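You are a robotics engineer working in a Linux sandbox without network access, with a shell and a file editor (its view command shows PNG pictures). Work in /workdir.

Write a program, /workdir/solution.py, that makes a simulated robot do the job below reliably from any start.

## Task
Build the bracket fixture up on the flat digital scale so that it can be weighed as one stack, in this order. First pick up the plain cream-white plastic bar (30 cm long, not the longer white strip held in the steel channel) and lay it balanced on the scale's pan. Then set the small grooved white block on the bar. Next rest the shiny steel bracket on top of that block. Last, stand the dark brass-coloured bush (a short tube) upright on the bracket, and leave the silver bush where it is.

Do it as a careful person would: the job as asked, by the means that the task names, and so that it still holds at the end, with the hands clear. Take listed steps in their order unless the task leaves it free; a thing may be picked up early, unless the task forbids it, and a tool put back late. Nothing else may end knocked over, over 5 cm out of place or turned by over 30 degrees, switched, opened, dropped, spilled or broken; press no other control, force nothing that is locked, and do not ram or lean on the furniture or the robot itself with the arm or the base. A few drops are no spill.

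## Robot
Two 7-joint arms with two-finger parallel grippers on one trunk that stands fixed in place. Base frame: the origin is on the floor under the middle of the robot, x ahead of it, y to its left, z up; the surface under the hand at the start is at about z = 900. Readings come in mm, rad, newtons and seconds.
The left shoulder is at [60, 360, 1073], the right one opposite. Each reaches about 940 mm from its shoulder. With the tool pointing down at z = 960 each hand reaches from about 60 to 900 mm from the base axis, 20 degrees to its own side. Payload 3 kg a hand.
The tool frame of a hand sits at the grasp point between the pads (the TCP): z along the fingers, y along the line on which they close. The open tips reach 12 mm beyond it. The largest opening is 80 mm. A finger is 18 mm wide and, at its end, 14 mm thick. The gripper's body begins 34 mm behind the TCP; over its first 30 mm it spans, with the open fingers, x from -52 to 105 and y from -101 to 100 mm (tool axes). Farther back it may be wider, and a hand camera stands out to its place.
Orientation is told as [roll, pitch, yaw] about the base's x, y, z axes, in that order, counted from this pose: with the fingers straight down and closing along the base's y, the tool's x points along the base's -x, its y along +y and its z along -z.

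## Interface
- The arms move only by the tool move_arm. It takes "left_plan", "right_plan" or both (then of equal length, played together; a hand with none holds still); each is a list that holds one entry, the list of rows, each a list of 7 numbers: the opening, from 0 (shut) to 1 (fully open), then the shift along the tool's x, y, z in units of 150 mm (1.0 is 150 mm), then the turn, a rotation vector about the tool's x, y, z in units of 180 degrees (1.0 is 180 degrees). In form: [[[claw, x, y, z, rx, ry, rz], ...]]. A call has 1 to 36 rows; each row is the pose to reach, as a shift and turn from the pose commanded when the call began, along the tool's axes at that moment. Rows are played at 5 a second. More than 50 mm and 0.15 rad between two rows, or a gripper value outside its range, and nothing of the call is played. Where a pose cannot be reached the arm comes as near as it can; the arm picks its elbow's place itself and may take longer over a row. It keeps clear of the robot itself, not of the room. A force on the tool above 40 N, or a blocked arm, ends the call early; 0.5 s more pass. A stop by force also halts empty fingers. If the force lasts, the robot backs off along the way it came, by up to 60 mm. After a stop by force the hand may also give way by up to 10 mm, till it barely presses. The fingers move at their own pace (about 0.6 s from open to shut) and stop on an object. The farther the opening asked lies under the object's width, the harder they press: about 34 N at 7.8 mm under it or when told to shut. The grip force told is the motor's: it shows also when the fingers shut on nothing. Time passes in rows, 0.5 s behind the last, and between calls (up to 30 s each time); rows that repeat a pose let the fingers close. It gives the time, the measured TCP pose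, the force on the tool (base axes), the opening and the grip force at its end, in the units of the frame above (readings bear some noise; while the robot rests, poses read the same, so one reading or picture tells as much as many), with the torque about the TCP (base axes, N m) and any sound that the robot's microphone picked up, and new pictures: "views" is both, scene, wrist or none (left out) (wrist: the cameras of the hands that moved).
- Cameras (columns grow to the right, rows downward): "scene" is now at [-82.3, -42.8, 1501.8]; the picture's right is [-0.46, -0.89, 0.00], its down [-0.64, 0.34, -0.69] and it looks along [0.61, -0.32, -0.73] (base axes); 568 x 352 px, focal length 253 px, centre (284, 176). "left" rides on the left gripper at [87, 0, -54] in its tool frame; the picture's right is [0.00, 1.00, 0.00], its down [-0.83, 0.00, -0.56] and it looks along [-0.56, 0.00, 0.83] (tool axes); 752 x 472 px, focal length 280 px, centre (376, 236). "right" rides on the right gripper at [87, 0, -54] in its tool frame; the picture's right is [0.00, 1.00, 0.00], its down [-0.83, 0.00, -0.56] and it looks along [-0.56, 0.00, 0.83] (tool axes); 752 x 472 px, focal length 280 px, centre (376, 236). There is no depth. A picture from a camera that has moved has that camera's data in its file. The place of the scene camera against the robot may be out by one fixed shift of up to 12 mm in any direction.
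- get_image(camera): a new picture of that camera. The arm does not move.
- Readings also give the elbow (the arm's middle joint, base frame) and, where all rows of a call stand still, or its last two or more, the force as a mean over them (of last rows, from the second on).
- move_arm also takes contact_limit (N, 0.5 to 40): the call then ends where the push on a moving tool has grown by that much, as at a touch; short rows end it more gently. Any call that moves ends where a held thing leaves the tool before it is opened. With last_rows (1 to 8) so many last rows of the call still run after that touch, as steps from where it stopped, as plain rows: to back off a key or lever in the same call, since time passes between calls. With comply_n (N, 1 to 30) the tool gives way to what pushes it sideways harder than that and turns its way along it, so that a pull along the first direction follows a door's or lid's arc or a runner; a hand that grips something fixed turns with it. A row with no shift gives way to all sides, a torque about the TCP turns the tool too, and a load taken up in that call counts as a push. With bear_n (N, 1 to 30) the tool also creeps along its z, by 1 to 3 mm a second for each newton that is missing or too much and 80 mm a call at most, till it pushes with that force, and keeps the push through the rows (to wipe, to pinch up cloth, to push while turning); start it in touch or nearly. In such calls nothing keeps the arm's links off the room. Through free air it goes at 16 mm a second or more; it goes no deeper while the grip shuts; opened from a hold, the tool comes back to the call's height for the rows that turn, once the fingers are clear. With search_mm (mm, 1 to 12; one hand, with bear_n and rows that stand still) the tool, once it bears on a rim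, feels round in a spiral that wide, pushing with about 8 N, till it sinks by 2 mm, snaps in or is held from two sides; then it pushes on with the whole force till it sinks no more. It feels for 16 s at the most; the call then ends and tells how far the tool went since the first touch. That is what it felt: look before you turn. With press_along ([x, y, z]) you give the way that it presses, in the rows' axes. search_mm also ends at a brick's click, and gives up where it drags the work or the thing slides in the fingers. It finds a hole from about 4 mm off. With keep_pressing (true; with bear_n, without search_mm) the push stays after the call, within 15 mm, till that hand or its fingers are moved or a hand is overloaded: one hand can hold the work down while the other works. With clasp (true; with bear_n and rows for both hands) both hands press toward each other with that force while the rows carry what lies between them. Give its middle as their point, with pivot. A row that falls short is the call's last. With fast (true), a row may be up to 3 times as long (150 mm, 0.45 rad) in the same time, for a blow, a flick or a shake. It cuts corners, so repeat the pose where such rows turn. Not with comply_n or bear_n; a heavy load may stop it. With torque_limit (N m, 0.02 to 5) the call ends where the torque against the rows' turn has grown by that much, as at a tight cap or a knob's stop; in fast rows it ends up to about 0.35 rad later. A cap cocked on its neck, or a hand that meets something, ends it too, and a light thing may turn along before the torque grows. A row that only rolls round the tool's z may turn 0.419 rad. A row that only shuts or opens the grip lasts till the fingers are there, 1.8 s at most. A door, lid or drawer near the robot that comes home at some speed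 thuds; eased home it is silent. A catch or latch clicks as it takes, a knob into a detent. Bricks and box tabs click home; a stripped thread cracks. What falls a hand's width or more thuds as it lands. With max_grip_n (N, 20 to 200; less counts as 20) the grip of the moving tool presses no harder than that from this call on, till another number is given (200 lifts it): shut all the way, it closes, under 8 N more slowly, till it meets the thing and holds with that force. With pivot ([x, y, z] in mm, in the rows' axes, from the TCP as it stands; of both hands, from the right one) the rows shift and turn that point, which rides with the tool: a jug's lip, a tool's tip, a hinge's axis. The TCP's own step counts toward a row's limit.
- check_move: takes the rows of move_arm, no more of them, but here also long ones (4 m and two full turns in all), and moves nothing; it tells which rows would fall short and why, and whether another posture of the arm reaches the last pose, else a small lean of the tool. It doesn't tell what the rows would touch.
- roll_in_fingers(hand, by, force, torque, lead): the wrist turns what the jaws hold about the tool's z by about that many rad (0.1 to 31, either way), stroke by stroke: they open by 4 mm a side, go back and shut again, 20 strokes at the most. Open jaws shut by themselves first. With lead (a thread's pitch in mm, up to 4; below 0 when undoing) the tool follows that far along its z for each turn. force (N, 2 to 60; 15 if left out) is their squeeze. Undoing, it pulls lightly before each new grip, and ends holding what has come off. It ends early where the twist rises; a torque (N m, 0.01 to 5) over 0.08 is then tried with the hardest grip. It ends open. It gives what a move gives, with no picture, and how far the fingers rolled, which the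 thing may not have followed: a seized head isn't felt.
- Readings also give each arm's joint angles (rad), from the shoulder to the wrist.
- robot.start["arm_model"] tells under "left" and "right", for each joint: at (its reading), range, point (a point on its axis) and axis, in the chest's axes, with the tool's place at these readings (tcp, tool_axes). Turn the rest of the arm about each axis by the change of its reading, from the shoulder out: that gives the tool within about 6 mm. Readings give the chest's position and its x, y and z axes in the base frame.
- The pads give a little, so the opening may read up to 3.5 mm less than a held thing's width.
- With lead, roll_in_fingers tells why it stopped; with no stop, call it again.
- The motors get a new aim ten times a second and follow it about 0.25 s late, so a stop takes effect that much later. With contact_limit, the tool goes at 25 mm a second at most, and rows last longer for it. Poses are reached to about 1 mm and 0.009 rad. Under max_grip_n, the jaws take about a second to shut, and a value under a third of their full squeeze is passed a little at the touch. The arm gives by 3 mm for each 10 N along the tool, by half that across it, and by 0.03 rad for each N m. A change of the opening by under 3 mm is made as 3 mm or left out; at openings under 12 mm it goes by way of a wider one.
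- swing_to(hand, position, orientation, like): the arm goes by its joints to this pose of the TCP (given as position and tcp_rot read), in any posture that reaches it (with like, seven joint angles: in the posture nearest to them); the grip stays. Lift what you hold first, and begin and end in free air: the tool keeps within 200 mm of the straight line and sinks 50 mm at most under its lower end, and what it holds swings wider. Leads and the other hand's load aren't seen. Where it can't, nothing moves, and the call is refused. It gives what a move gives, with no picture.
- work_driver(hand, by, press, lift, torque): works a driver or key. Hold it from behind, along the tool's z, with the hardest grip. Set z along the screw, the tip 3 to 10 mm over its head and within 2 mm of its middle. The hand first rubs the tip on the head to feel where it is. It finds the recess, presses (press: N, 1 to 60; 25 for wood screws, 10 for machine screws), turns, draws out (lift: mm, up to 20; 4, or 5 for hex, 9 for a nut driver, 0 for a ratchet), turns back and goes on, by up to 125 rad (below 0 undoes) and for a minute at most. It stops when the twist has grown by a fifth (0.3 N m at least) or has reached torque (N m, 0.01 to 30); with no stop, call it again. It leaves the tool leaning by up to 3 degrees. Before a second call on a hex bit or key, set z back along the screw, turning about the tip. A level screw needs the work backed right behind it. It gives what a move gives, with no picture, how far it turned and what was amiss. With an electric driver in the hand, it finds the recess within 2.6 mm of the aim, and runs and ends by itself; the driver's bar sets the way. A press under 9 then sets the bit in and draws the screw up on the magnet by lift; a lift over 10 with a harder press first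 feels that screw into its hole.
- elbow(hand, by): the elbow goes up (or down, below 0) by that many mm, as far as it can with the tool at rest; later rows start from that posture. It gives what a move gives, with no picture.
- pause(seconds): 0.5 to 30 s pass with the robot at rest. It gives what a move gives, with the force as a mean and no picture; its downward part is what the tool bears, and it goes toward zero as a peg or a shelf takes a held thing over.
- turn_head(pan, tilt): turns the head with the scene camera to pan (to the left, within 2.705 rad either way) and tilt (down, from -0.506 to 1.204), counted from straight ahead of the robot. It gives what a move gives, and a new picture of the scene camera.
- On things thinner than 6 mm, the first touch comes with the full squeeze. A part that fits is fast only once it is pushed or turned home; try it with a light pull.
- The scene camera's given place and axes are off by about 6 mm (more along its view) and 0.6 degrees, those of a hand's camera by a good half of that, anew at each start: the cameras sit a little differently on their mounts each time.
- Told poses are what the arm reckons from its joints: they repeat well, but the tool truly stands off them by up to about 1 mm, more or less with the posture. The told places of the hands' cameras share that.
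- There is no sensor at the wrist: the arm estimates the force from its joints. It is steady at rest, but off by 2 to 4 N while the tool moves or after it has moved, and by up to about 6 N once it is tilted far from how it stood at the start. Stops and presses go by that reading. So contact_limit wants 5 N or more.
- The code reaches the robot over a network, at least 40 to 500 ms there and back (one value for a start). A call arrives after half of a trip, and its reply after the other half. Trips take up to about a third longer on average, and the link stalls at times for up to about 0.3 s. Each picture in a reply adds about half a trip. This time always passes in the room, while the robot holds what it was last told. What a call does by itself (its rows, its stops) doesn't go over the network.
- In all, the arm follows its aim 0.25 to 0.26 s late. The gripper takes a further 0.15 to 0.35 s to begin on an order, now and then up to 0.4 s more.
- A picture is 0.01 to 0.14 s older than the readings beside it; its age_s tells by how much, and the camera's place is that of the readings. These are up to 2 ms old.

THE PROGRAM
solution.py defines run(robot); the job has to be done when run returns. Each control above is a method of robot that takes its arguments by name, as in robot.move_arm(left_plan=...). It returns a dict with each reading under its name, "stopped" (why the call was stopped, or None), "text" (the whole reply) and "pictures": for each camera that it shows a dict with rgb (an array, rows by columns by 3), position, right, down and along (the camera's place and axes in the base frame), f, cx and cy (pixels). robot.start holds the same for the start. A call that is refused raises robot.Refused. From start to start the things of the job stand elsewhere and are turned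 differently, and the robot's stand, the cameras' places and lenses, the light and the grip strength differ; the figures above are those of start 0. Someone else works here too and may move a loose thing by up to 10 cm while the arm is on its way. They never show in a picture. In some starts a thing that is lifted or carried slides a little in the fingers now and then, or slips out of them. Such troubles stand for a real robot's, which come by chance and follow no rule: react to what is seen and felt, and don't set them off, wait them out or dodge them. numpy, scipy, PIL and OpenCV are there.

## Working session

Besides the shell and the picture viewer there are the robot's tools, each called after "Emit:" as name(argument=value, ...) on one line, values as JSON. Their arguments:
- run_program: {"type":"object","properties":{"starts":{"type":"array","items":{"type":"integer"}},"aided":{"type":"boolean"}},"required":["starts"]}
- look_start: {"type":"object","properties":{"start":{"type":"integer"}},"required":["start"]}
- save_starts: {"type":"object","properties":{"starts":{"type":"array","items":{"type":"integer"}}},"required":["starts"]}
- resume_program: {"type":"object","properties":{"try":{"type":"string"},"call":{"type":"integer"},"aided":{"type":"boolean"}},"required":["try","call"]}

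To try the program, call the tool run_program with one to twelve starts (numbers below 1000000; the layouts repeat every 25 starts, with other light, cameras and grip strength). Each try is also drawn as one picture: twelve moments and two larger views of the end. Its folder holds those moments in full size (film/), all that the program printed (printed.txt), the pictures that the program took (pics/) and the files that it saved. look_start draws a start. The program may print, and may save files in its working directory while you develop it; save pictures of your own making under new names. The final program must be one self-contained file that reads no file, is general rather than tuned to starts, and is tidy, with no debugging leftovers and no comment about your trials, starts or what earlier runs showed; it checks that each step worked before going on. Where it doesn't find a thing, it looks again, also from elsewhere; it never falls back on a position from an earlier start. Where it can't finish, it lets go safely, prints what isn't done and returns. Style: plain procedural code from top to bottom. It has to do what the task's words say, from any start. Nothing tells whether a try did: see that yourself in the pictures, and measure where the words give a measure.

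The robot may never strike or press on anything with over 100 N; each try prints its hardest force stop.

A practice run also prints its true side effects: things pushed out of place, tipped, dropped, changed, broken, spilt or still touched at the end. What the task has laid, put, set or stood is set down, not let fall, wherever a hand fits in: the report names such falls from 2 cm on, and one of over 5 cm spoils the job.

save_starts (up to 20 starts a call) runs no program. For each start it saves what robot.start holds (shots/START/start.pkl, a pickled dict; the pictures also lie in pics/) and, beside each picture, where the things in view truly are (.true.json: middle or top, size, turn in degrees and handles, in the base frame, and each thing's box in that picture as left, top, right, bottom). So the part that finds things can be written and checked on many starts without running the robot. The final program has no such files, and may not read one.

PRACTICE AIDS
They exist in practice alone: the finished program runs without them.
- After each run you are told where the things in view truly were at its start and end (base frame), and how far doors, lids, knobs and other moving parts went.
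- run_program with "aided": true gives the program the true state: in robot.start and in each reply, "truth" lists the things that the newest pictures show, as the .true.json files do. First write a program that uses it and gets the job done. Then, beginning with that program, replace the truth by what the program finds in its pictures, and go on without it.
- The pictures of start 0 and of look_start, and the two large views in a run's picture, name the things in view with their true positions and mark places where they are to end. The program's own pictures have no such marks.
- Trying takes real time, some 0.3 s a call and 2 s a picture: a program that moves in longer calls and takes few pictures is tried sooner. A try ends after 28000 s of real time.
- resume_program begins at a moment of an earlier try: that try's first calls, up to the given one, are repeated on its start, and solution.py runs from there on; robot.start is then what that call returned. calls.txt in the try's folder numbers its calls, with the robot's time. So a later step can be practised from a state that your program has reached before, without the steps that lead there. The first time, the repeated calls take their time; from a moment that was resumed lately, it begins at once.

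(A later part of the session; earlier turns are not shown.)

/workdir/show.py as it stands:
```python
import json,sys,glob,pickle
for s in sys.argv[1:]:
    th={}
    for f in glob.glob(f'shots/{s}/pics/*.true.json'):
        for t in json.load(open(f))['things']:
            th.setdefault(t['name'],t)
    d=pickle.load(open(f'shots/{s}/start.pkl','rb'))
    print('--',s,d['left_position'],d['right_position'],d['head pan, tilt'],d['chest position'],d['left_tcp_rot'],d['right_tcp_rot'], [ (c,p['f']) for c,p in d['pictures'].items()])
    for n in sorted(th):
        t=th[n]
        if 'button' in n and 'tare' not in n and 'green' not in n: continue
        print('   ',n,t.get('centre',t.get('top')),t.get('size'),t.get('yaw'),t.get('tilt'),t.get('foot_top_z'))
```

```bash
cd /workdir && cat > show2.py <<'E'
import json,sys,glob,pickle,numpy as np
for s in sys.argv[1:]:
    th={}
    for f in glob.glob(f'shots/{s}/pics/*.true.json'):
        for t in json.load(open(f))['things']:
            th.setdefault(t['name'],t)
    o=f'{s:>3}'
    for n in ['white bar','parts scale','white nest block','steel bracket','brass bush']:
        t=th.get(n)
        if not t: o+=' | none'; continue
        c=t['centre']; d=min(np.hypot(c[0]-60,c[1]-360),np.hypot(c[0]-60,c[1]+360))
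        o+=f" | {n[-5:]} {c[0]:.0f},{c[1]:.0f},{c[2]:.0f} y{t['yaw']:.0f} t{t['tilt']} d{d:.0f}"
    print(o, [n for n in th if n not in ['white bar','parts scale','white nest block','steel bracket','brass bush','parts bin','steel bush','parts scale pan'] and 'button' not in n])
E
python3 show2.py $(seq 0 26)
```

```text
  0 | e bar 460,-250,1036 y-90 t90 d415 | scale 470,-76,909 y-90 t0 d499 | block 869,41,913 y-163 t0 d870 | acket 726,-330,917 y-160 t0 d667 |  bush 862,-84,917 y-173 t0 d848 []
  1 | e bar 460,-300,1036 y-90 t90 d404 | scale 470,-49,909 y-90 t0 d515 | block 691,423,913 y-131 t0 d634 | acket 673,-328,917 y68 t0 d614 |  bush 638,105,917 y-57 t0 d632 []
  2 | e bar 410,-300,1036 y-90 t90 d355 | scale 420,144,909 y-90 t0 d420 | block 616,393,913 y-112 t0 d557 | acket 591,-67,917 y-28 t0 d606 |  bush 435,-5,917 y142 t0 d516 []
  3 | e bar 460,-250,1036 y-90 t90 d415 | scale 470,221,909 y-90 t0 d433 | block 776,359,913 y87 t0 d716 | acket 628,-59,917 y83 t0 d643 |  bush 753,455,917 y61 t0 d699 []
  4 | e bar 460,-300,1036 y-90 t90 d404 | scale 470,160,909 y-90 t0 d456 | block 851,386,913 y-101 t0 d791 | acket 782,-43,917 y-5 t0 d789 |  bush 665,13,917 y-73 t0 d697 []
  5 | e bar 410,-350,1036 y-90 t90 d350 | scale 420,52,909 y-90 t0 d474 | block 670,478,913 y-81 t0 d621 | acket 646,-259,917 y76 t0 d595 |  bush 770,-87,917 y-90 t0 d761 []
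  6 | e bar 460,-300,1036 y-90 t90 d404 | scale 470,-56,909 y-90 t0 d510 | block 569,279,913 y6 t0 d515 | acket 753,-174,917 y135 t0 d718 |  bush 537,178,917 y-42 t0 d511 []
  7 | e bar 460,-250,1036 y-90 t90 d415 | scale 470,-50,909 y-90 t0 d514 | block 779,216,913 y-37 t0 d733 | acket 705,-268,917 y81 t0 d652 |  bush 550,193,917 y85 t0 d518 []
  8 | e bar 460,-250,1036 y-90 t90 d415 | scale 470,212,909 y-90 t0 d436 | block 618,476,913 y-171 t0 d570 | acket 843,132,917 y-148 t0 d816 |  bush 792,261,917 y-34 t0 d739 []
  9 | e bar 410,-350,1036 y-90 t90 d350 | scale 499,-20,909 y-90 t0 d555 | block 547,333,913 y-9 t0 d488 | acket 906,-77,917 y-121 t0 d892 |  bush 661,-201,917 y24 t0 d622 ['nut']
 10 | e bar 410,-250,1036 y-90 t90 d367 | scale 420,197,909 y-90 t0 d395 | block 764,240,913 y-156 t0 d714 | acket 759,20,917 y105 t0 d777 |  bush 625,72,917 y99 t0 d634 []
 11 | e bar 410,-300,1036 y-90 t90 d355 | scale 420,-116,909 y-90 t0 d435 | block 699,297,913 y89 t0 d642 | acket 670,-385,917 y-46 t0 d611 |  bush 771,39,917 y135 t0 d780 []
 12 | e bar 460,-250,1036 y-90 t90 d415 | scale 470,265,909 y-90 t0 d421 | block 531,481,913 y80 t0 d486 | acket 688,-3,917 y-51 t0 d722 |  bush 804,122,917 y131 t0 d781 []
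 13 | e bar 460,-400,1036 y-90 t90 d402 | scale 470,88,909 y-90 t0 d492 | block 718,395,913 y-54 t0 d659 | acket 545,-117,917 y-98 t0 d542 |  bush 603,345,917 y154 t0 d543 []
 14 | e bar 310,-50,1036 y-90 t90 d398 | scale 410,280,909 y-90 t0 d359 | block 567,442,913 y-3 t0 d514 | acket 863,175,917 y76 t0 d824 |  bush 520,133,917 y-103 t0 d513 ['nut', 'press ram', 'steel parts dish']
 15 | e bar 460,-350,1036 y-90 t90 d400 | scale 470,-94,909 y-90 t0 d489 | block 844,-17,913 y-52 t0 d856 | acket 733,-403,917 y-80 t0 d674 |  bush 789,102,917 y-166 t0 d773 []
 16 | e bar 460,-300,1036 y-90 t90 d404 | scale 470,-33,909 y-90 t0 d524 | block 660,216,913 y17 t0 d617 | acket 835,-77,917 y144 t0 d825 |  bush 615,-27,917 y148 t0 d647 []
 17 | e bar 410,-300,1036 y-90 t90 d355 | scale 420,84,909 y-90 t0 d454 | block 501,395,913 y-129 t0 d442 | acket 635,-137,917 y121 t0 d617 |  bush 775,153,917 y0 t0 d744 []
 18 | e bar 460,-350,1036 y-90 t90 d400 | scale 470,-154,909 y-90 t0 d459 | block 762,271,913 y-164 t0 d708 | acket 826,-136,917 y-128 t0 d798 |  bush 644,-60,917 y162 t0 d657 []
 19 | e bar 460,-350,1036 y-90 t90 d400 | scale 470,-103,909 y-90 t0 d484 | block 772,161,913 y98 t0 d739 | acket 786,-355,917 y-94 t0 d726 |  bush 616,-195,917 y30 t0 d580 []
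 20 | e bar 410,-300,1036 y-90 t90 d355 | scale 420,165,909 y-90 t0 d409 | block 849,520,913 y150 t0 d805 | acket 821,-45,917 y-148 t0 d824 |  bush 800,268,917 y44 t0 d746 ['nut']
 21 | e bar 410,-350,1036 y-90 t90 d350 | scale 420,162,909 y-90 t0 d411 | block 813,427,913 y-102 t0 d756 | acket 482,-48,917 y-138 t0 d525 |  bush 704,146,917 y-15 t0 d679 ['nut', 'steel parts dish']
 22 | e bar 460,-250,1036 y-90 t90 d415 | scale 470,117,909 y-90 t0 d477 | block 854,392,913 y-169 t0 d795 | acket 689,-67,917 y3 t0 d694 |  bush 664,27,917 y179 t0 d690 []
 23 | e bar 460,-300,1036 y-90 t90 d404 | scale 470,79,909 y-90 t0 d497 | block 851,418,913 y171 t0 d793 | acket 555,-83,917 y-2 t0 d567 |  bush 807,262,917 y167 t0 d753 []
 24 | e bar 410,-250,1036 y-90 t90 d367 | scale 454,80,909 y-90 t0 d483 | block 494,412,913 y-144 t0 d437 | acket 647,-242,917 y-59 t0 d599 |  bush 732,97,917 y-133 t0 d722 ['nut', 'steel parts dish']
 25 | e bar 460,-250,1036 y-90 t90 d415 | scale 470,-76,909 y-90 t0 d499 | block 869,41,913 y-163 t0 d870 | acket 727,-330,917 y-160 t0 d668 |  bush 862,-84,917 y-173 t0 d848 []
 26 | e bar 460,-300,1036 y-90 t90 d404 | scale 470,-49,909 y-90 t0 d515 | block 691,423,913 y-131 t0 d634 | acket 673,-328,917 y68 t0 d614 |  bush 638,105,917 y-57 t0 d632 []
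```

```bash
cd /workdir && python3 -c "
from PIL import Image
W=Image.new('RGB',(568*3,352*2))
for i,s in enumerate([14,18,19,21,24,20]):
    W.paste(Image.open(f'shots/{s}/pics/000_scene.png'),((i%3)*568,(i//3)*352))
W.save(f'/tmp/m0.png')
"; python3 show.py 14 21
```

```text
-- 14 [406.6, 421.5, 1210.4] [604.3, -67.2, 1214.3] [0.201, 0.815] [0.1, 0.1, 1072.9] [0.0, -0.002, 0.0] [0.0, 0.0, 0.0] [('scene', 243.3), ('right', 280.5), ('left', 280.5)]
    brass bush [520.0, 133.0, 917.0] [30.0, 29.0, 35.0] -103.0 0 [900.0, 935.0]
    green push button [545.0, -353.0, 977.0] None None None None
    nut [758.0, -49.0, 918.0] [19.0, 16.0, 8.0] -50.0 0 [914.0, 922.0]
    parts bin [320.0, -50.0, 962.0] [150.0, 235.0, 125.0] -90.0 0 [900.0, 1025.0]
    parts scale [410.0, 280.0, 909.0] [170.0, 220.0, 18.0] -90.0 0 [900.0, 918.0]
    parts scale pan [428.0, 280.0, 918.0] [146.0, 140.0] -90.0 None None
    parts scale tare button [324.0, 225.0, 919.0] None None None None
    press ram [820.0, -320.0, 1120.0] None None None None
    steel bracket [863.0, 175.0, 917.0] [165.0, 66.0, 34.0] 76.0 0 [900.0, 934.0]
    steel bush [630.0, 370.0, 917.0] [30.0, 29.0, 35.0] -90.0 0 [900.0, 935.0]
    steel parts dish [773.0, -25.0, 921.0] [150.0, 146.0, 42.0] -90.0 0 [900.0, 942.0]
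    white bar [310.0, -50.0, 1036.0] [300.0, 22.0, 99.0] -90.0 90 [1025.0, 1047.0]
    white nest block [567.0, 442.0, 913.0] [100.0, 60.0, 26.0] -3.0 0 [900.0, 926.0]
-- 21 [576.4, 276.4, 1302.0] [589.3, -183.6, 1209.8] [-0.098, 0.6] [-0.0, 0.1, 1073.1] [0.002, 0.002, -0.002] [0.0, 0.0, 0.0] [('scene', 231.7), ('right', 280.5), ('left', 280.5)]
    brass bush [704.0, 146.0, 917.0] [30.0, 29.0, 35.0] -15.0 0 [900.0, 935.0]
    nut [858.0, -305.0, 918.0] [19.0, 16.0, 8.0] -90.0 0 [914.0, 922.0]
    parts bin [420.0, -350.0, 962.0] [150.0, 235.0, 125.0] -90.0 0 [900.0, 1025.0]
    parts scale [420.0, 162.0, 909.0] [170.0, 220.0, 18.0] -90.0 0 [900.0, 918.0]
    parts scale pan [438.0, 162.0, 918.0] [146.0, 140.0] -90.0 None None
    steel bracket [482.0, -48.0, 917.0] [165.0, 66.0, 34.0] -138.0 0 [900.0, 934.0]
    steel bush [640.0, 252.0, 917.0] [30.0, 29.0, 35.0] -90.0 0 [900.0, 935.0]
    steel parts dish [873.0, -325.0, 921.0] [150.0, 146.0, 42.0] -90.0 0 [900.0, 942.0]
    white bar [410.0, -350.0, 1036.0] [300.0, 22.0, 99.0] -90.0 90 [1025.0, 1047.0]
    white nest block [813.0, 427.0, 913.0] [100.0, 60.0, 26.0] -102.0 0 [900.0, 926.0]
```

View /tmp/m0.png

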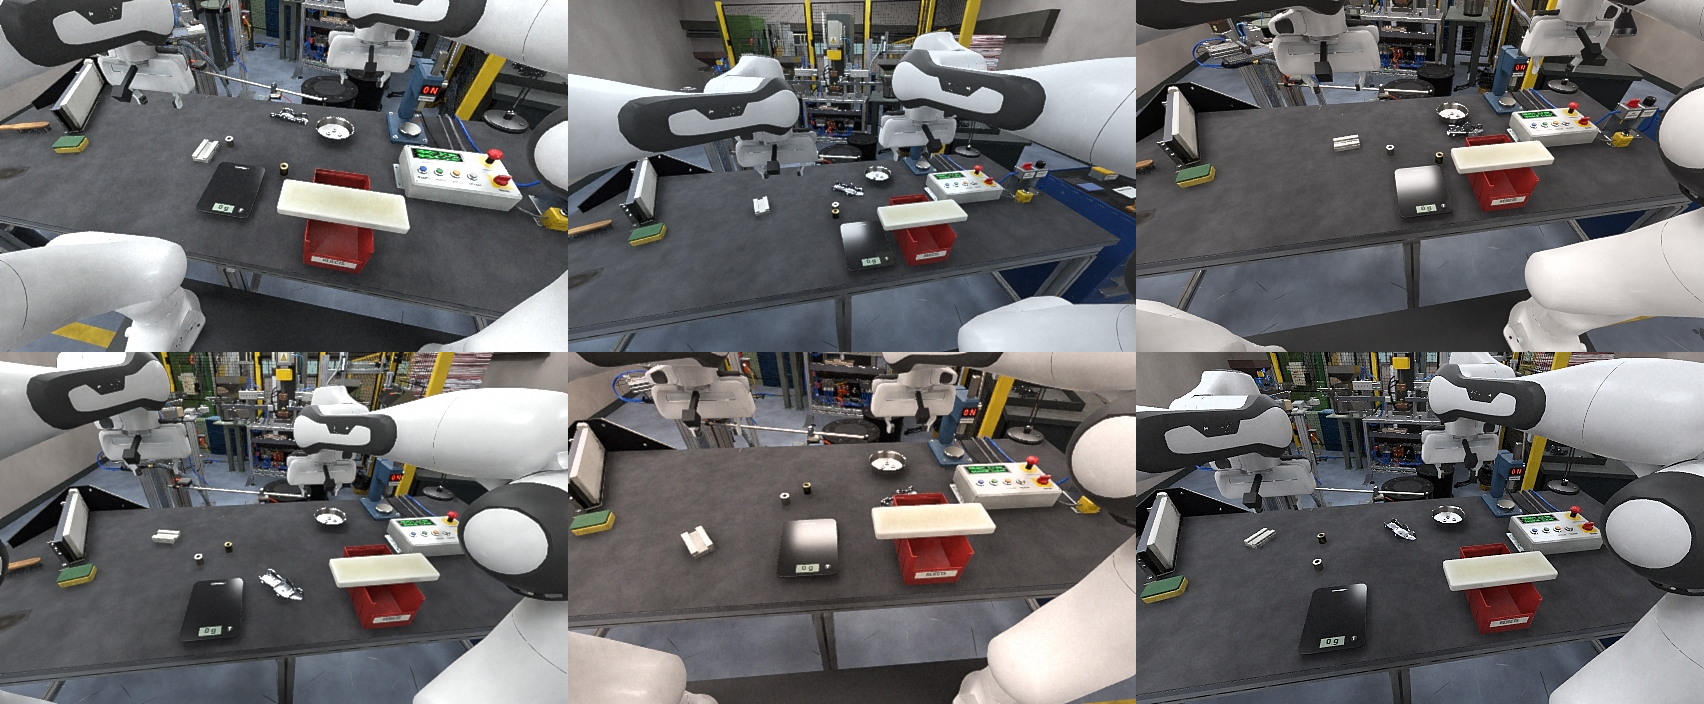

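```bash
cd /workdir && mkdir -p dev && cat > dev/lib0.py <<'E'
import numpy as np, cv2, pickle
from scipy.spatial.transform import Rotation as Rot
R0=np.diag([-1.,1.,-1.])
S={}
def pose(h):
    r=S['r']; return np.array(r[h+'_position'],float), Rot.from_euler('xyz',r[h+'_tcp_rot']).as_matrix()@R0
def Rz(a): return Rot.from_rotvec([0,0,a]).as_matrix()
def Ry(a): return Rot.from_rotvec([0,a,0]).as_matrix()
def Rx(a): return Rot.from_rotvec([a,0,0]).as_matrix()
def rows(h,p,R,g,n=None,step=40,ang=0.13):
    p0,Rc=pose(h); d=Rc.T@(np.array(p)-p0); rv=Rot.from_matrix(Rc.T@R).as_rotvec()
    m=max(1,int(np.ceil(max(np.linalg.norm(d)/step,np.linalg.norm(rv)/ang))))
    n=n or m
    return [[g,*(d*k/n/150),*(rv*k/n/np.pi)] for k in range(1,n+1)]
def go(robot,h,p,R,g=1.0,views='none',**kw):
    rw=rows(h,p,R,g,step=kw.pop('step',40))
    r=robot.move_arm(**{h+'_plan':[rw[:36]]},views=views,**kw); S['r']=r
    e=np.linalg.norm(pose(h)[0]-p)
    if r['stopped'] or e>3: print('go',h,np.round(p),r['stopped'],round(e,1))
    return r
def truth(r): return {t['name']:t for t in r['truth']}
E
cat dev/lib0.py > solution.py; cat >> solution.py <<'E'
def run(robot):
    S['r']=robot.start
    print(robot.start['truth'] if not isinstance(robot.start['truth'],list) else [t['name'] for t in robot.start['truth']])
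    T=truth(robot.start)
    out=[]
    def view(h,c,yaw,pitch,dist,name):
        # camera looks at c along the direction tilted by pitch from straight down
        R=Rz(yaw)@Ry(np.radians(34.25)-pitch)@R0
        al=R@np.array([-0.5628,0,0.8265])
        p=np.array(c)-al*dist-R@np.array([87,0,-54])
        r=go(robot,h,p,R,views='wrist')
        out.append((name,r['pictures'][h],r['truth'],pose(h)))
    b=T['steel bracket']; c=np.array(b['centre'])
    y=np.radians(b['yaw'])
    go(robot,'left',[500,400,1200],R0)
    for yaw,pi,d in [(y,0,170),(y,0.5,170),(y,0.9,190),(y+1.57,0,160),(y+1.57,0.6,165),(y+1.57,0.95,190),(y+0.8,0.8,180),(y-0.6,0.6,170)]:
        view('right',c,yaw,pi,d,'bracket')
    go(robot,'right',[500,-300,1200],R0)
    b=T['white nest block']; c=np.array(b['centre']); y=np.radians(b['yaw']+180)
    for yaw,pi,d in [(y,0,130),(y,0.8,170),(y-1.57,0,130),(y-1.57,0.8,170)]:
        view('left',c,yaw,pi,d,'block')
    for n in ['steel bush','brass bush']:
        c=np.array(T[n]['centre'])
        view('left',c,0,0,200,n)
        view('left',c,0,0.6,150,n)
    view('left',T['parts scale']['centre'],0,0,250,'scale')
    pickle.dump(out,open('views.pkl','wb'))
E
```

```text
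(no output)
```

Emit:
run_program(starts=[2], aided=true)

```text
start 2: the program ran to its end; ended at 40 s after 19 calls; force stops 0; side effects: none; picture: runs/003_start2/film.png
truly, at the start (base frame, mm): white bar middle [410.0, -300.0, 1036.0], turned -90.0 degrees; parts scale pan top [438.0, 144.0, 918.0], turned -90.0 degrees; white nest block middle [616.0, 393.0, 913.0], turned -112.0 degrees; steel bracket middle [591.0, -67.0, 917.0], turned -28.0 degrees; brass bush middle [435.0, -5.0, 917.0], turned 142.0 degrees; parts bin middle [420.0, -300.0, 962.0], turned -90.0 degrees; parts scale middle [420.0, 144.0, 909.0], turned -90.0 degrees; steel bush middle [640.0, 234.0, 917.0], turned -90.0 degrees; parts scale tare button middle [334.0, 89.0, 919.0], slid to -0.0 (shut 0.0, open 2.0); blue reset button middle [645.0, -555.0, 977.0], slid to -0.0 (shut 0.0, open 4.0)
truly, at the end (base frame, mm): white bar middle [409.0, -299.0, 1036.0], turned -89.0 degrees; parts scale pan top [438.0, 144.0, 918.0], turned -90.0 degrees; white nest block middle [616.0, 393.0, 913.0], turned -112.0 degrees; steel bracket middle [591.0, -67.0, 917.0], turned -28.0 degrees; brass bush middle [435.0, -5.0, 917.0], turned 142.0 degrees; parts scale middle [420.0, 144.0, 909.0], turned -90.0 degrees; parts scale tare button middle [334.0, 89.0, 919.0], slid to -0.0 (shut 0.0, open 2.0); steel bush middle [640.0, 234.0, 917.0], turned -90.0 degrees; parts bin middle [420.0, -300.0, 962.0], turned -90.0 degrees; blue reset button middle [645.0, -555.0, 977.0], slid to -0.0 (shut 0.0, open 4.0); green push button middle [645.0, -603.0, 977.0], slid to -0.0 (shut 0.0, open 4.0); yellow weld button middle [645.0, -651.0, 977.0], slid to -0.0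 (shut 0.0, open 4.0)
truly, parts that move: parts scale tare button slides from 0 (shut) to 2 (open) mm: -0 at the start, -0 to -0 on the way, -0 at the end; blue reset button slides from 0 (shut) to 4 (open) mm: -0 at the start, -0 to -0 on the way, -0 at the end; green push button slides from 0 (shut) to 4 (open) mm: -0 at the start, -0 to -0 on the way, -0 at the end; yellow weld button slides from 0 (shut) to 4 (open) mm: -0 at the start, -0 to -0 on the way, -0 at the end
['white bar', 'parts scale pan', 'white nest block', 'steel bracket', 'brass bush', 'parts bin', 'parts scale', 'steel bush', 'parts scale tare button', 'blue reset button']
```

```bash
cd /workdir && ls runs/003_start2 runs/003_start2/*/ | head -70; cat runs/003_start2/calls.txt | cut -c1-150 | head -5; python3 -c "
import pickle,numpy as np
from PIL import Image
o=pickle.load(open('runs/003_start2/views.pkl','rb')) if __import__('os').path.exists('runs/003_start2/views.pkl') else pickle.load(open('views.pkl','rb'))
W=Image.new('RGB',(4*480,2*480))
for i in range(8):
    im=Image.fromarray(o[i][1]['rgb']).crop((216,76,536,396)).resize((480,480),Image.LANCZOS)
    W.paste(im,((i%4)*480,(i//4)*480))
W.save('/tmp/m0.png')
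W=Image.new('RGB',(4*400,2*400))
for i in range(8):
    h=130 if i<4 else 60
    im=Image.fromarray(o[8+i][1]['rgb']).crop((376-h,236-h,376+h,236+h)).resize((400,400),Image.LANCZOS)
    W.paste(im,((i%4)*400,(i//4)*400))
W.save('/tmp/m1.png')
Image.fromarray(o[16][1]['rgb']).save('/tmp/m2.png')
"
```

```text
runs/003_start2:
calls.txt
film
film.png
pics
printed.txt
solution.py
views.pkl

runs/003_start2/film/:
00_0s.png
01_6s.png
02_6s.png
03_12s.png
04_18s.png
05_23s.png
06_23s.png
07_29s.png
08_35s.png
09_40s.png
10_40s.png
11_40s.png

runs/003_start2/pics/:
000_left.json
000_left.png
000_right.json
000_right.png
000_scene.json
000_scene.png
002_right.json
002_right.png
003_right.json
003_right.png
005_right.json
005_right.png
006_right.json
006_right.png
007_right.json
007_right.png
009_right.json
009_right.png
010_right.json
010_right.png
011_right.json
011_right.png
014_left.json
014_left.png
016_left.json
016_left.png
017_left.json
017_left.png
019_left.json
019_left.png
020_left.json
020_left.png
021_left.json
021_left.png
023_left.json
023_left.png
024_left.json
024_left.png
025_left.json
025_left.png
1 1.6 s move_arm
2 3.8 s move_arm
3 5.5 s move_arm
4 7.0 s move_arm
5 10.4 s move_arm
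```

View /tmp/m0.png

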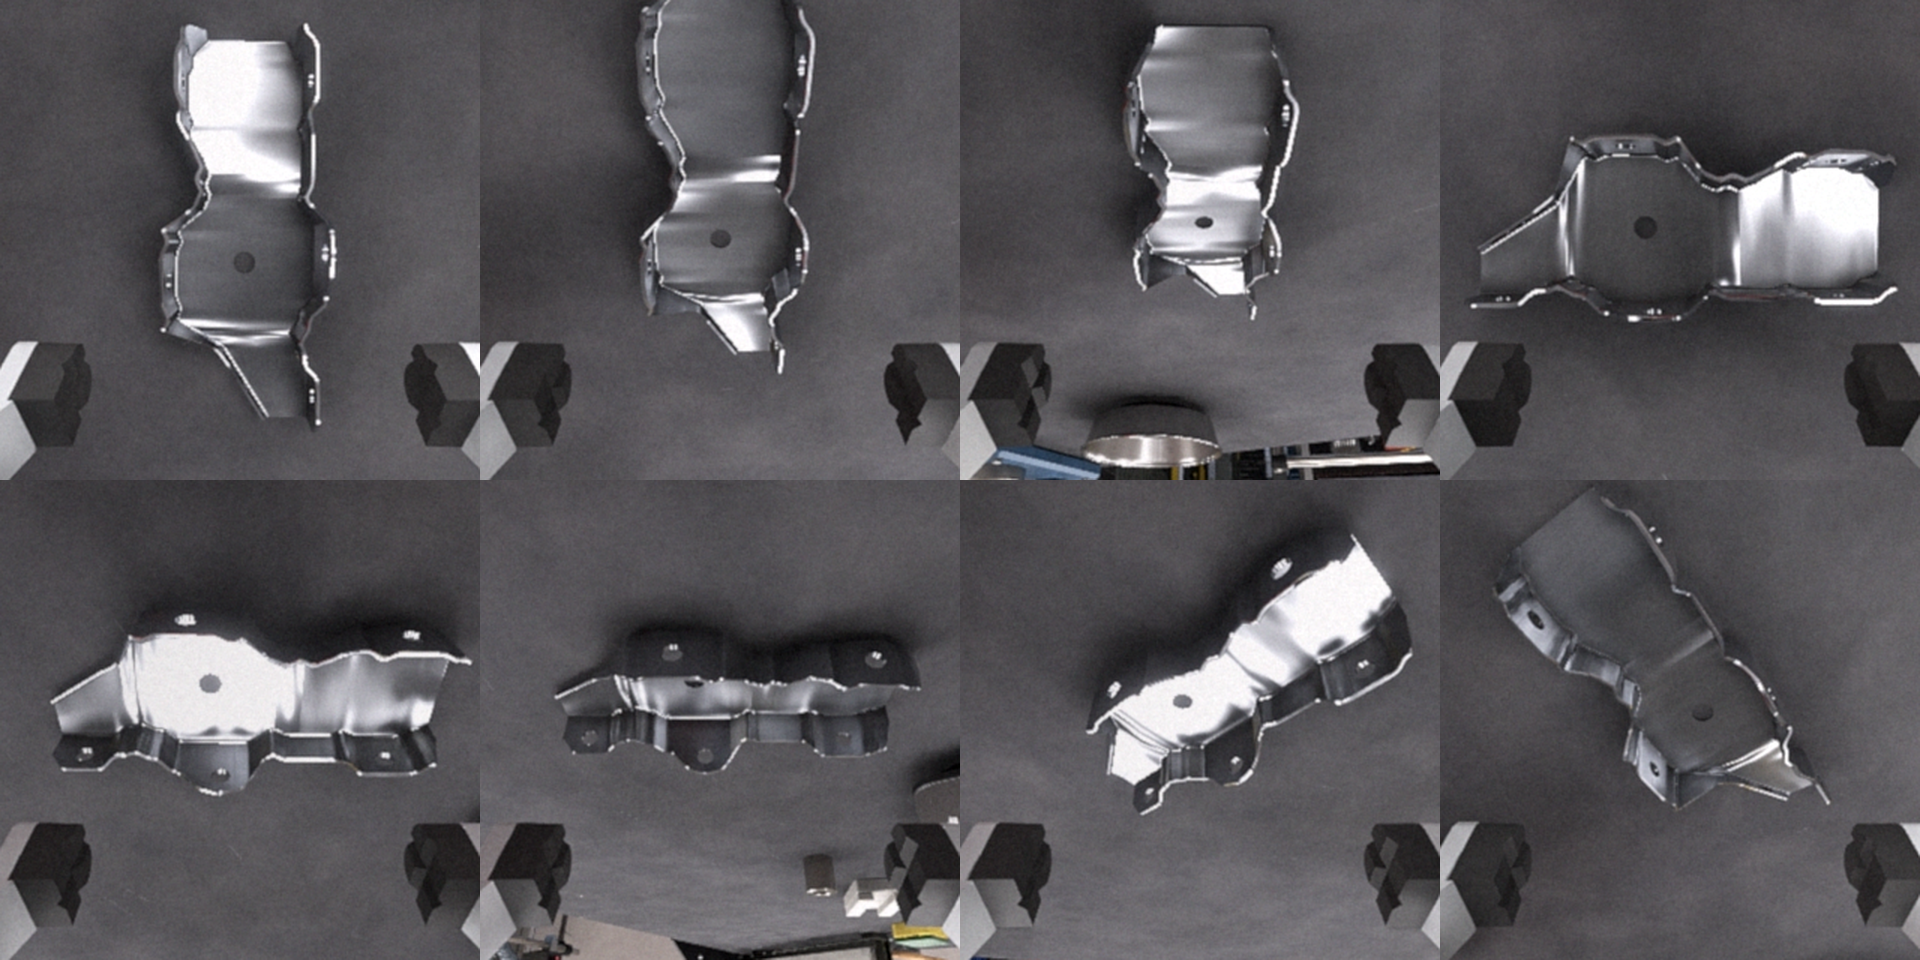

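View /tmp/m1.png

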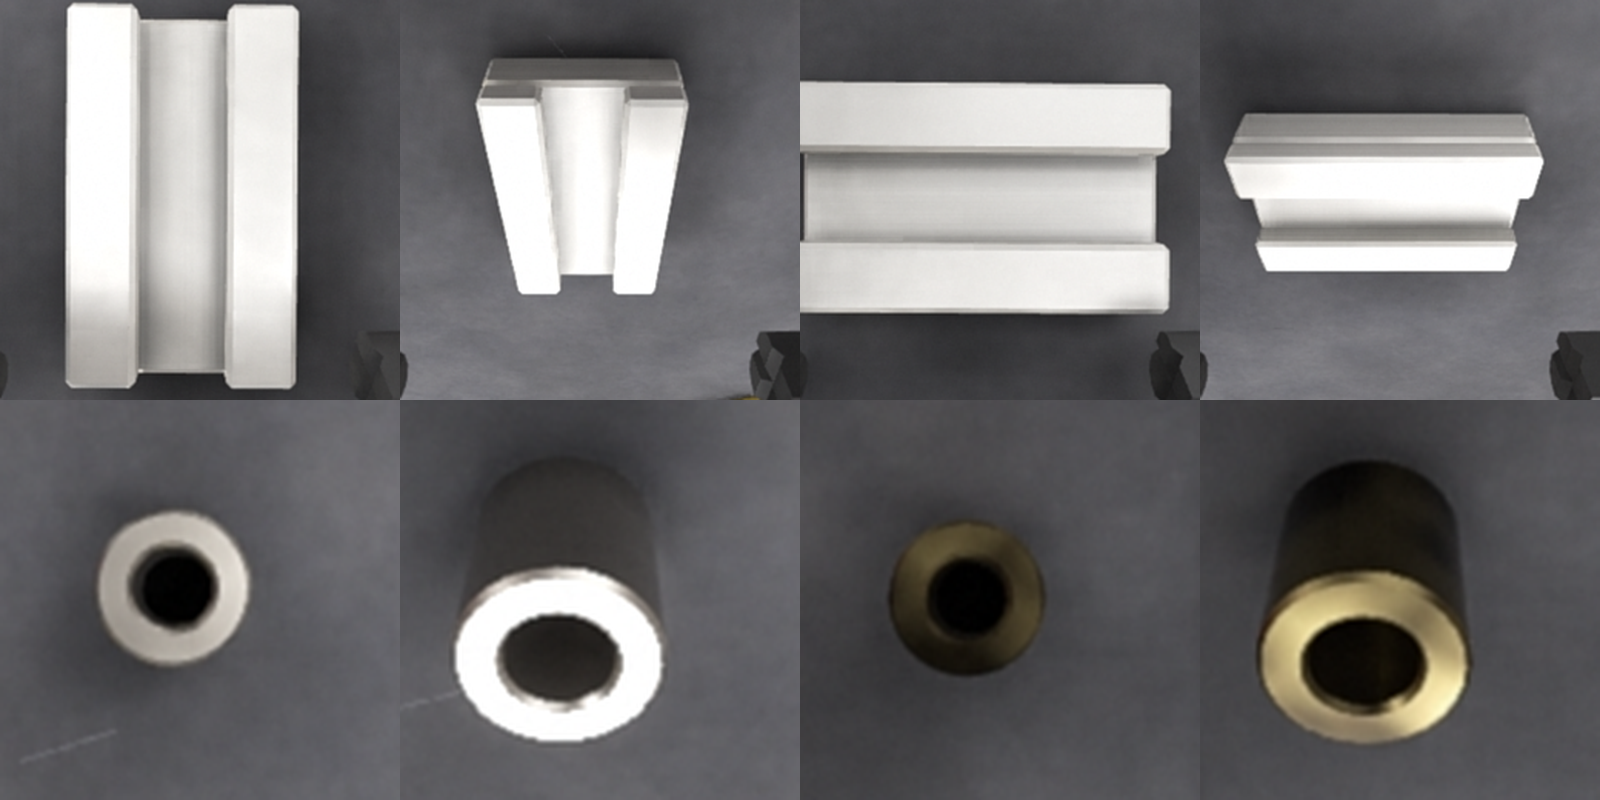

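View /tmp/m2.png

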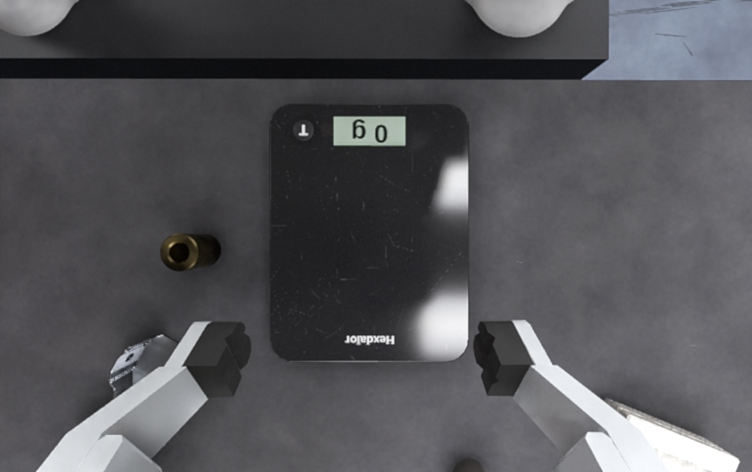

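```bash
cd /workdir && cat >> dev/lib0.py <<'E'
def go2(robot,L,Rr,g=1.0,views='none',step=40,**kw):
    n=max(len(rows('left',*L,g,step=step)),len(rows('right',*Rr,g,step=step)))
    r=robot.move_arm(left_plan=[rows('left',*L,g,n)],right_plan=[rows('right',*Rr,g,n)],views=views,**kw); S['r']=r
    return r
def brief(tag,r):
    print(tag,'t',r['time'],'stop',r['stopped'],'L',r['left_position'],r['left_tcp_rot'],r['left_force'],r['left_torque'],'R',r['right_position'],r['right_tcp_rot'],r['right_force'],r['right_torque'])
    t=truth(r).get('white bar') if r.get('truth') else None
    if t: print('    bar',t['centre'],t['yaw'],t['tilt'],t['foot_top_z'])
E
cat dev/lib0.py > solution.py; cat >> solution.py <<'E'
def run(robot):
    S['r']=robot.start
    T=truth(robot.start)
    c=np.array(T['white bar']['centre']); pan=np.array(T['parts scale pan']['top'])
    RL=Rz(-np.pi/2)@R0; RR=Rz(np.pi/2)@R0
    g=0.6
    u=np.array([0,1.,0]); up=np.array([0,0,1.])
    rw=rows('left',c+u*175+up*120,RL,g)
    print(robot.check_move(left_plan=[rw]))
    r=go2(robot,(c+u*175+up*120,RL),(c-u*175+up*120,RR),g,views='both'); brief('above',r)
    r=go2(robot,(c+u*168,RL),(c-u*168,RR),g,views='both'); brief('down',r)
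    hold=[[g,0,0,0,0,0,0]]*8
    r=robot.move_arm(left_plan=[hold],right_plan=[hold],clasp=True,bear_n=20,views='both'); S['r']=r; brief('clasp',r); print(r['text'])
    pl,pr=pose('left'),pose('right')
    def carry(d,views='both',n=None):
        n=n or int(np.ceil(np.linalg.norm(d)/25))
        out={}
        for h in ('left','right'):
            R=pose(h)[1]; dd=R.T@d
            out[h+'_plan']=[[[g,*(dd*k/n/150),0,0,0] for k in range(1,n+1)]]
        r=robot.move_arm(**out,clasp=True,bear_n=20,views=views); S['r']=r; brief('carry',r); print([l for l in r['text'].split('\n') if not l.startswith(('left_','right_','chest','head'))])
    carry(up*40)
    r=robot.pause(seconds=1); brief('pause',r)
    d=pan-c; d[2]=0
    carry(d)
    carry(up*(pan[2]+11+10-c[2]-40))
    carry(up*-8,n=4)
    r=robot.pause(seconds=1); brief('pause',r)
    carry(up*-3,n=3)
    r=robot.pause(seconds=1); brief('pause',r)
    pl,pr=pose('left'),pose('right')
    r=go2(robot,(pl[0]+u*15,RL),(pr[0]-u*15,RR),g,views='both',step=4); brief('rel',r)
    r=go2(robot,(pl[0]+u*15+up*150,RL),(pr[0]-u*15+up*150,RR),g,views='both'); brief('up',r)
E
```

```text
(no output)
```

Emit:
run_program(starts=[3], aided=true)

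```text
start 3: the program ran to its end; ended at 27 s after 14 calls; force stops 0; side effects: none; picture: runs/004_start3/film.png
truly, at the start (base frame, mm): white bar middle [460.0, -250.0, 1036.0], turned -90.0 degrees; parts scale pan top [488.0, 221.0, 918.0], turned -90.0 degrees; white nest block middle [776.0, 359.0, 913.0], turned 87.0 degrees; steel bracket middle [628.0, -59.0, 917.0], turned 83.0 degrees; brass bush middle [753.0, 455.0, 917.0], turned 61.0 degrees; parts bin middle [470.0, -250.0, 962.0], turned -90.0 degrees; parts scale middle [470.0, 221.0, 909.0], turned -90.0 degrees; parts scale tare button middle [384.0, 166.0, 919.0], slid to -0.0 (shut 0.0, open 2.0); steel bush middle [690.0, 311.0, 917.0], turned -90.0 degrees; blue reset button middle [695.0, -505.0, 977.0], slid to -0.0 (shut 0.0, open 4.0)
truly, at the end (base frame, mm): white bar middle [466.0, -84.0, 984.0], turned -90.0 degrees; parts scale pan top [488.0, 221.0, 918.0], turned -90.0 degrees; white nest block middle [776.0, 359.0, 913.0], turned 87.0 degrees; steel bracket middle [628.0, -59.0, 917.0], turned 83.0 degrees; brass bush middle [753.0, 455.0, 917.0], turned 61.0 degrees; parts scale middle [470.0, 221.0, 909.0], turned -90.0 degrees; parts scale tare button middle [384.0, 166.0, 919.0], slid to -0.0 (shut 0.0, open 2.0); steel bush middle [690.0, 311.0, 917.0], turned -90.0 degrees; parts bin middle [470.0, -251.0, 962.0], turned -90.0 degrees
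truly, parts that move: parts scale tare button slides from 0 (shut) to 2 (open) mm: -0 at the start, -0 to -0 on the way, -0 at the end; blue reset button slides from 0 (shut) to 4 (open) mm: -0 at the start, -0 to -0 on the way, -0 at the end; green push button slides from 0 (shut) to 4 (open) mm: -0 at the start, -0 to -0 on the way, -0 at the end; yellow weld button slides from 0 (shut) to 4 (open) mm: -0 at the start, -0 to -0 on the way, -0 at the end; white teach button slides from 0 (shut) to 4 (open) mm: -0 at the start, -0 to -0 on the way, -0 at the end; red main switch turns from 0 (shut) to 90 (open) degrees: 90 at the start, 90 to 90 on the way, 90 at the end
about the tool's z of: [2.793, -2.967]"]
carry t 17.1 stop None L [485.5, 314.4, 938.0] [-0.002, -0.005, -1.569] [0.7, 0.0, 1.2] [-0.14, 0.0, 0.05] R [486.7, 127.4, 938.4] [-0.001, 0.005, 1.567] [0.1, -2.2, 0.7] [0.21, 0.05, 0.02]
    bar [466.0, -84.0, 984.0] -90.0 90 [898.0, 1069.0]
['time: 17.1', "left joints allow a turn about the tool's z of: [2.269, -3.491]", "right joints allow a turn about the tool's z of: [2.967, -3.491]"]
carry t 18.7 stop None L [485.8, 297.8, 930.3] [0.0, -0.003, -1.567] [-0.4, 3.5, 4.1] [-0.22, -0.19, 0.01] R [487.0, 142.5, 930.9] [-0.001, 0.005, 1.567] [0.9, -3.8, 2.3] [0.19, 0.17, 0.06]
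    bar [466.0, -84.0, 984.0] -90.0 90 [898.0, 1069.0]
['time: 18.7', "left joints allow a turn about the tool's z of: [2.269, -3.491]", "right joints allow a turn about the tool's z of: [0.524, -3.491]"]
pause t 20.6 stop None L [485.9, 297.8, 930.3] [0.0, -0.002, -1.567] [0.5, 2.7, 3.7] [-0.23, -0.13, -0.06] R [487.0, 142.5, 930.9] [0.0, 0.005, 1.567] [1.0, -3.4, 2.6] [0.18, 0.16, 0.04]
    bar [466.0, -84.0, 984.0] -90.0 90 [898.0, 1069.0]
carry t 21.9 stop stopped in row 3 (right hand): the arm was blocked (forearm on the other arm); the commanded pose is now the measured one L [485.7, 292.5, 930.1] [0.0, 0.0, -1.562] [0.3, 1.1, 0.9] [-0.22, -0.13, -0.18] R [487.7, 147.5, 930.7] [-0.001, 0.005, 1.567] [1.1, -2.0, 1.6] [0.09, 0.12, 0.02]
    bar [466.0, -84.0, 984.0] -90.0 90 [898.0, 1069.0]
['time: 21.9', "left joints allow a turn about the tool's z of: [2.269, -0.698]", "right joints allow a turn about the tool's z of: [0.0, -3.491]", 'the left forearm leant on something, up to 17 N', 'stops so far: 1', 'stopped in row 3 (right hand): the arm was blocked (forearm on the other arm); the commanded pose is now the measured one']
pause t 23.8 stop None L [485.9, 292.7, 930.1] [0.002, 0.0, -1.562] [0.5, 1.0, 0.4] [-0.22, -0.14, -0.17] R [487.9, 147.3, 930.7] [-0.001, 0.005, 1.567] [0.4, -2.2, 1.0] [0.1, 0.12, 0.02]
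    bar [466.0, -84.0, 984.0] -90.0 90 [898.0, 1069.0]
rel t 25.2 stop None L [485.8, 307.6, 930.3] [0.002, 0.0, -1.573] [0.3, -0.4, 1.1] [-0.13, -0.07, -0.11] R [488.2, 132.5, 930.7] [-0.002, 0.005, 1.572] [-0.3, -0.9, 0.7] [0.04, 0.08, 0.05]
    bar [466.0, -84.0, 984.0] -90.0 90 [898.0, 1069.0]
up t 26.9 stop None L [485.6, 307.8, 1080.0] [0.002, 0.0, -1.573] [0.8, 0.1, 0.5] [-0.1, 0.06, 0.04] R [487.7, 132.5, 1080.6] [0.005, 0.0, 1.574] [1.4, -1.6, -0.3] [0.14, 0.12, 0.02]
    bar [466.0, -84.0, 984.0] -90.0 90 [898.0, 1069.0]
```

```bash
cd /workdir && head -c 7000 runs/004_start3/printed.txt
```

```text
{'stopped': None, 'text': 'left hand would fall short: row 12, 13 (row 12: the arm would meet the other arm; short by 14.0 mm and 0.052 rad; no clear posture reaches the last pose from here; it does with the tool turned by [-0.262, 0.0, 0.0] rad about the base axes)', 'left hand would fall short': 'row 12, 13 (row 12: the arm would meet the other arm; short by 14.0 mm and 0.052 rad; no clear posture reaches the last pose from here; it does with the tool turned by [-0.262, 0.0, 0.0] rad about the base axes)', 'truth': [{'name': 'white bar', 'centre': [460.0, -250.0, 1036.0], 'size': [300.0, 22.0, 99.0], 'yaw': -90.0, 'tilt': 90, 'foot_top_z': [1025.0, 1047.0]}, {'name': 'parts scale pan', 'top': [488.0, 221.0, 918.0], 'size': [146.0, 140.0], 'yaw': -90.0}, {'name': 'white nest block', 'centre': [776.0, 359.0, 913.0], 'size': [100.0, 60.0, 26.0], 'yaw': 87.0, 'tilt': 0, 'foot_top_z': [900.0, 926.0]}, {'name': 'steel bracket', 'centre': [628.0, -59.0, 917.0], 'size': [165.0, 66.0, 34.0], 'yaw': 83.0, 'tilt': 0, 'foot_top_z': [900.0, 934.0]}, {'name': 'brass bush', 'centre': [753.0, 455.0, 917.0], 'size': [30.0, 29.0, 35.0], 'yaw': 61.0, 'tilt': 0, 'foot_top_z': [900.0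, 935.0]}, {'name': 'parts bin', 'centre': [470.0, -250.0, 962.0], 'size': [150.0, 235.0, 125.0], 'yaw': -90.0, 'tilt': 0, 'foot_top_z': [900.0, 1025.0], 'handles': [[355.0, -250.0, 965.0]]}, {'name': 'parts scale', 'centre': [470.0, 221.0, 909.0], 'size': [170.0, 220.0, 18.0], 'yaw': -90.0, 'tilt': 0, 'foot_top_z': [900.0, 918.0]}, {'name': 'parts scale tare button', 'centre': [384.0, 166.0, 919.0], 'handles': [[384.0, 166.0, 921.0]], 'moves': 'slides', 'axis': [0.0, 0.0, -1.0], 'now': -0.0, 'shut_open': [0.0, 2.0]}, {'name': 'steel bush', 'centre': [690.0, 311.0, 917.0], 'size': [30.0, 29.0, 35.0], 'yaw': -90.0, 'tilt': 0, 'foot_top_z': [900.0, 935.0]}, {'name': 'blue reset button', 'centre': [695.0, -505.0, 977.0], 'handles': [[695.0, -505.0, 984.0]], 'moves': 'slides', 'axis': [0.0, 0.0, -1.0], 'now': -0.0, 'shut_open': [0.0, 4.0]}], 'pictures': {}}
above t 3.4 stop None L [460.5, -74.4, 1155.9] [0.0, 0.004, -1.574] [2.3, -0.1, 1.6] [-0.14, 0.08, -0.08] R [459.7, -424.4, 1156.1] [0.0, -0.005, 1.574] [1.6, -1.7, 0.1] [0.09, 0.18, -0.02]
    bar [460.0, -250.0, 1036.0] -90.0 90 [1025.0, 1047.0]
down t 5.0 stop None L [458.6, -83.2, 1036.5] [-0.003, -0.005, -1.569] [0.8, -0.4, 1.2] [-0.03, -0.08, 0.17] R [460.2, -418.7, 1036.3] [-0.002, 0.007, 1.569] [-0.2, -0.3, 0.3] [-0.03, -0.05, -0.01]
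    bar [460.0, -250.0, 1036.0] -90.0 90 [1025.0, 1047.0]
clasp t 7.5 stop None L [461.1, -91.4, 1036.7] [-0.003, -0.005, -1.576] [0.1, 18.2, 5.8] [-0.34, 0.0, -0.19] R [459.9, -410.1, 1036.2] [-0.002, 0.002, 1.566] [1.8, -20.1, -0.6] [0.24, 0.11, 0.11]
    bar [461.0, -251.0, 1036.0] -90.0 90 [1025.0, 1047.0]
time: 7.5
left_position: [461.1, -91.4, 1036.7]
left_tcp_rot: [-0.003, -0.005, -1.576]
left_force: [0.1, 18.2, 5.8]
left_mean force: [-0.28, 14.87, 4.95]
left_torque: [-0.34, 0.0, -0.19]
left_grip_width: 48.4
left_finger_force: 0.9
left_joint angles: [0.478, 0.211, 0.387, 1.904, -0.086, 1.042, -0.674]
left_elbow: [170.9, 267.0, 1365.9]
right_position: [459.9, -410.1, 1036.2]
right_tcp_rot: [-0.002, 0.002, 1.566]
right_force: [1.8, -20.1, -0.6]
right_mean force: [1.28, -16.19, -0.48]
right_torque: [0.24, 0.11, 0.11]
right_grip_width: 48.0
right_finger_force: 0.0
right_joint angles: [0.309, -0.436, -0.421, 2.58, -0.213, 0.974, -1.52]
right_elbow: [8.0, -412.0, 1391.0]
left joints allow a turn about the tool's z of: [3.491, -2.793]
right joints allow a turn about the tool's z of: [3.84, -2.793]
chest position: [-0.3, 0.1, 1073.1]
chest axes: [[1.0, 0.0, 0.0001], [0.0, 1.0, 0.0], [-0.0001, 0.0, 1.0]]
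head pan, tilt: [-0.176, 0.983]
carry t 8.8 stop None L [461.3, -91.4, 1072.6] [-0.005, 0.0, -1.574] [-0.3, 16.6, -4.6] [-0.18, -0.17, -0.36] R [460.4, -410.0, 1073.9] [0.0, 0.003, 1.567] [0.2, -20.9, -3.4] [0.39, -0.04, 0.21]
    bar [461.0, -251.0, 1073.0] -90.0 90 [1061.0, 1085.0]
['time: 8.8', "left joints allow a turn about the tool's z of: [2.967, -2.793]", "right joints allow a turn about the tool's z of: [3.84, -2.793]"]
pause t 10.6 stop None L [461.0, -91.4, 1072.8] [-0.005, 0.0, -1.574] [-0.3, 17.0, -4.2] [-0.23, -0.22, -0.29] R [459.9, -410.0, 1074.4] [0.0, 0.003, 1.567] [0.2, -20.7, -3.7] [0.37, -0.02, 0.19]
    bar [461.0, -251.0, 1073.0] -90.0 90 [1061.0, 1085.0]
carry t 15.1 stop None L [485.0, 342.4, 1075.2] [-0.002, -0.005, -1.571] [1.1, -0.3, 1.8] [-0.23, -0.1, -0.05] R [488.0, 97.0, 1075.2] [-0.002, 0.007, 1.566] [-0.1, -2.2, 0.7] [0.2, -0.01, -0.01]
    bar [466.0, -86.0, 984.0] -90.0 90 [898.0, 1070.0]
['time: 15.1', "left joints allow a turn about the tool's z of: [2.269, -4.189]", "right joints allow a turn about the tool's z of: [2.793, -2.967]"]
carry t 17.1 stop None L [485.5, 314.4, 938.0] [-0.002, -0.005, -1.569] [0.7, 0.0, 1.2] [-0.14, 0.0, 0.05] R [486.7, 127.4, 938.4] [-0.001, 0.005, 1.567] [0.1, -2.2, 0.7] [0.21, 0.05, 0.02]
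    bar [466.0, -84.0, 984.0] -90.0 90 [898.0, 1069.0]
['time: 17.1', "left joints allow a turn about the tool's z of: [2.269, -3.491]", "right joints allow a turn about the tool's z of: [2.967, -3.491]"]
carry t 18.7 stop None L [485.8, 297.8, 930.3] [0.0, -0.003, -1.567] [-0.4, 3.5, 4.1] [-0.22, -0.19, 0.01] R [487.0, 142.5, 930.9] [-0.001, 0.005, 1.567] [0.9, -3.8, 2.3] [0.19, 0.17, 0.06]
    bar [466.0, -84.0, 984.0] -90.0 90 [898.0, 1069.0]
['time: 18.7', "left joints allow a turn about the tool's z of: [2.269, -3.491]", "right joints allow a turn about the tool's z of: [0.524, -3.491]"]
pause t 20.6 stop None L [485.9, 297.8, 930.3] [0.0, -0.002, -1.567] [0.5, 2.7, 3.7] [-0.23, -0.13, -0.06] R [487.0, 142.5, 930.9] [0.0, 0.005, 1.567] [1.0, -3.4, 2.6] [0.18, 0.16, 0.04]
    bar [466.0, -84.0, 984.0] -90.0 90 [898.0, 1069.0]
carry t 21.9 stop stopped in row 3 (right hand): the arm was blocked (forearm on the other arm); the commanded pose is now the measured one L [485.7, 292.5, 930.1] [0.0, 0.0, -1.562] [0.3, 1.1, 0.9] [-0.22, -0.13, -0.18] R [487.7, 147.5, 930.7] [-0.001, 0.005, 1.567] [1.1, -2.0, 1.6] [0.09, 0.12, 0.02]
    bar [466.0, -84.0, 984.0] -90.0 90 [898.0, 1069.0]
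['time: 21.9', "left joints allow a turn about the tool's z of: [2.269, -0.698]", "right joints allow a turn about the tool's z of: [0.0, -3.491]", 'the left forearm leant on something, up to 17 N', 'stops so far: 1', 'stopped in row 3 (right hand): the arm was blocked (forearm on the other arm); the commanded pose is now the measured one']
pause t 23.8 stop None L [485.9, 292.7, 930.1] [0.002, 0.0, -1.562] [0.5, 1.0, 0.4] [-0.22, -0.14, -0.17] R [487.9, 147.3, 930.7] [-0.001, 0.005, 1.567] [0.4, -2.2, 1.0] [0.1, 0.12, 0.02]
    bar [466.0, -84.0, 984.0] -90.0 90 [898.0, 1069.0]
rel t 25.2 stop None L [485.8, 307.6, 930.3] [0.002, 0.0, -1.573] [0.3, -0.4, 1.1] [-0.13, -0.07, -0.11] R [488.2, 132.5, 930.7] [-0.002, 0.005, 1.572] [-0.3, -0.9, 0.7] [0.04, 0.08, 0.05]
    bar [466.0, -84.0, 984.0]
```

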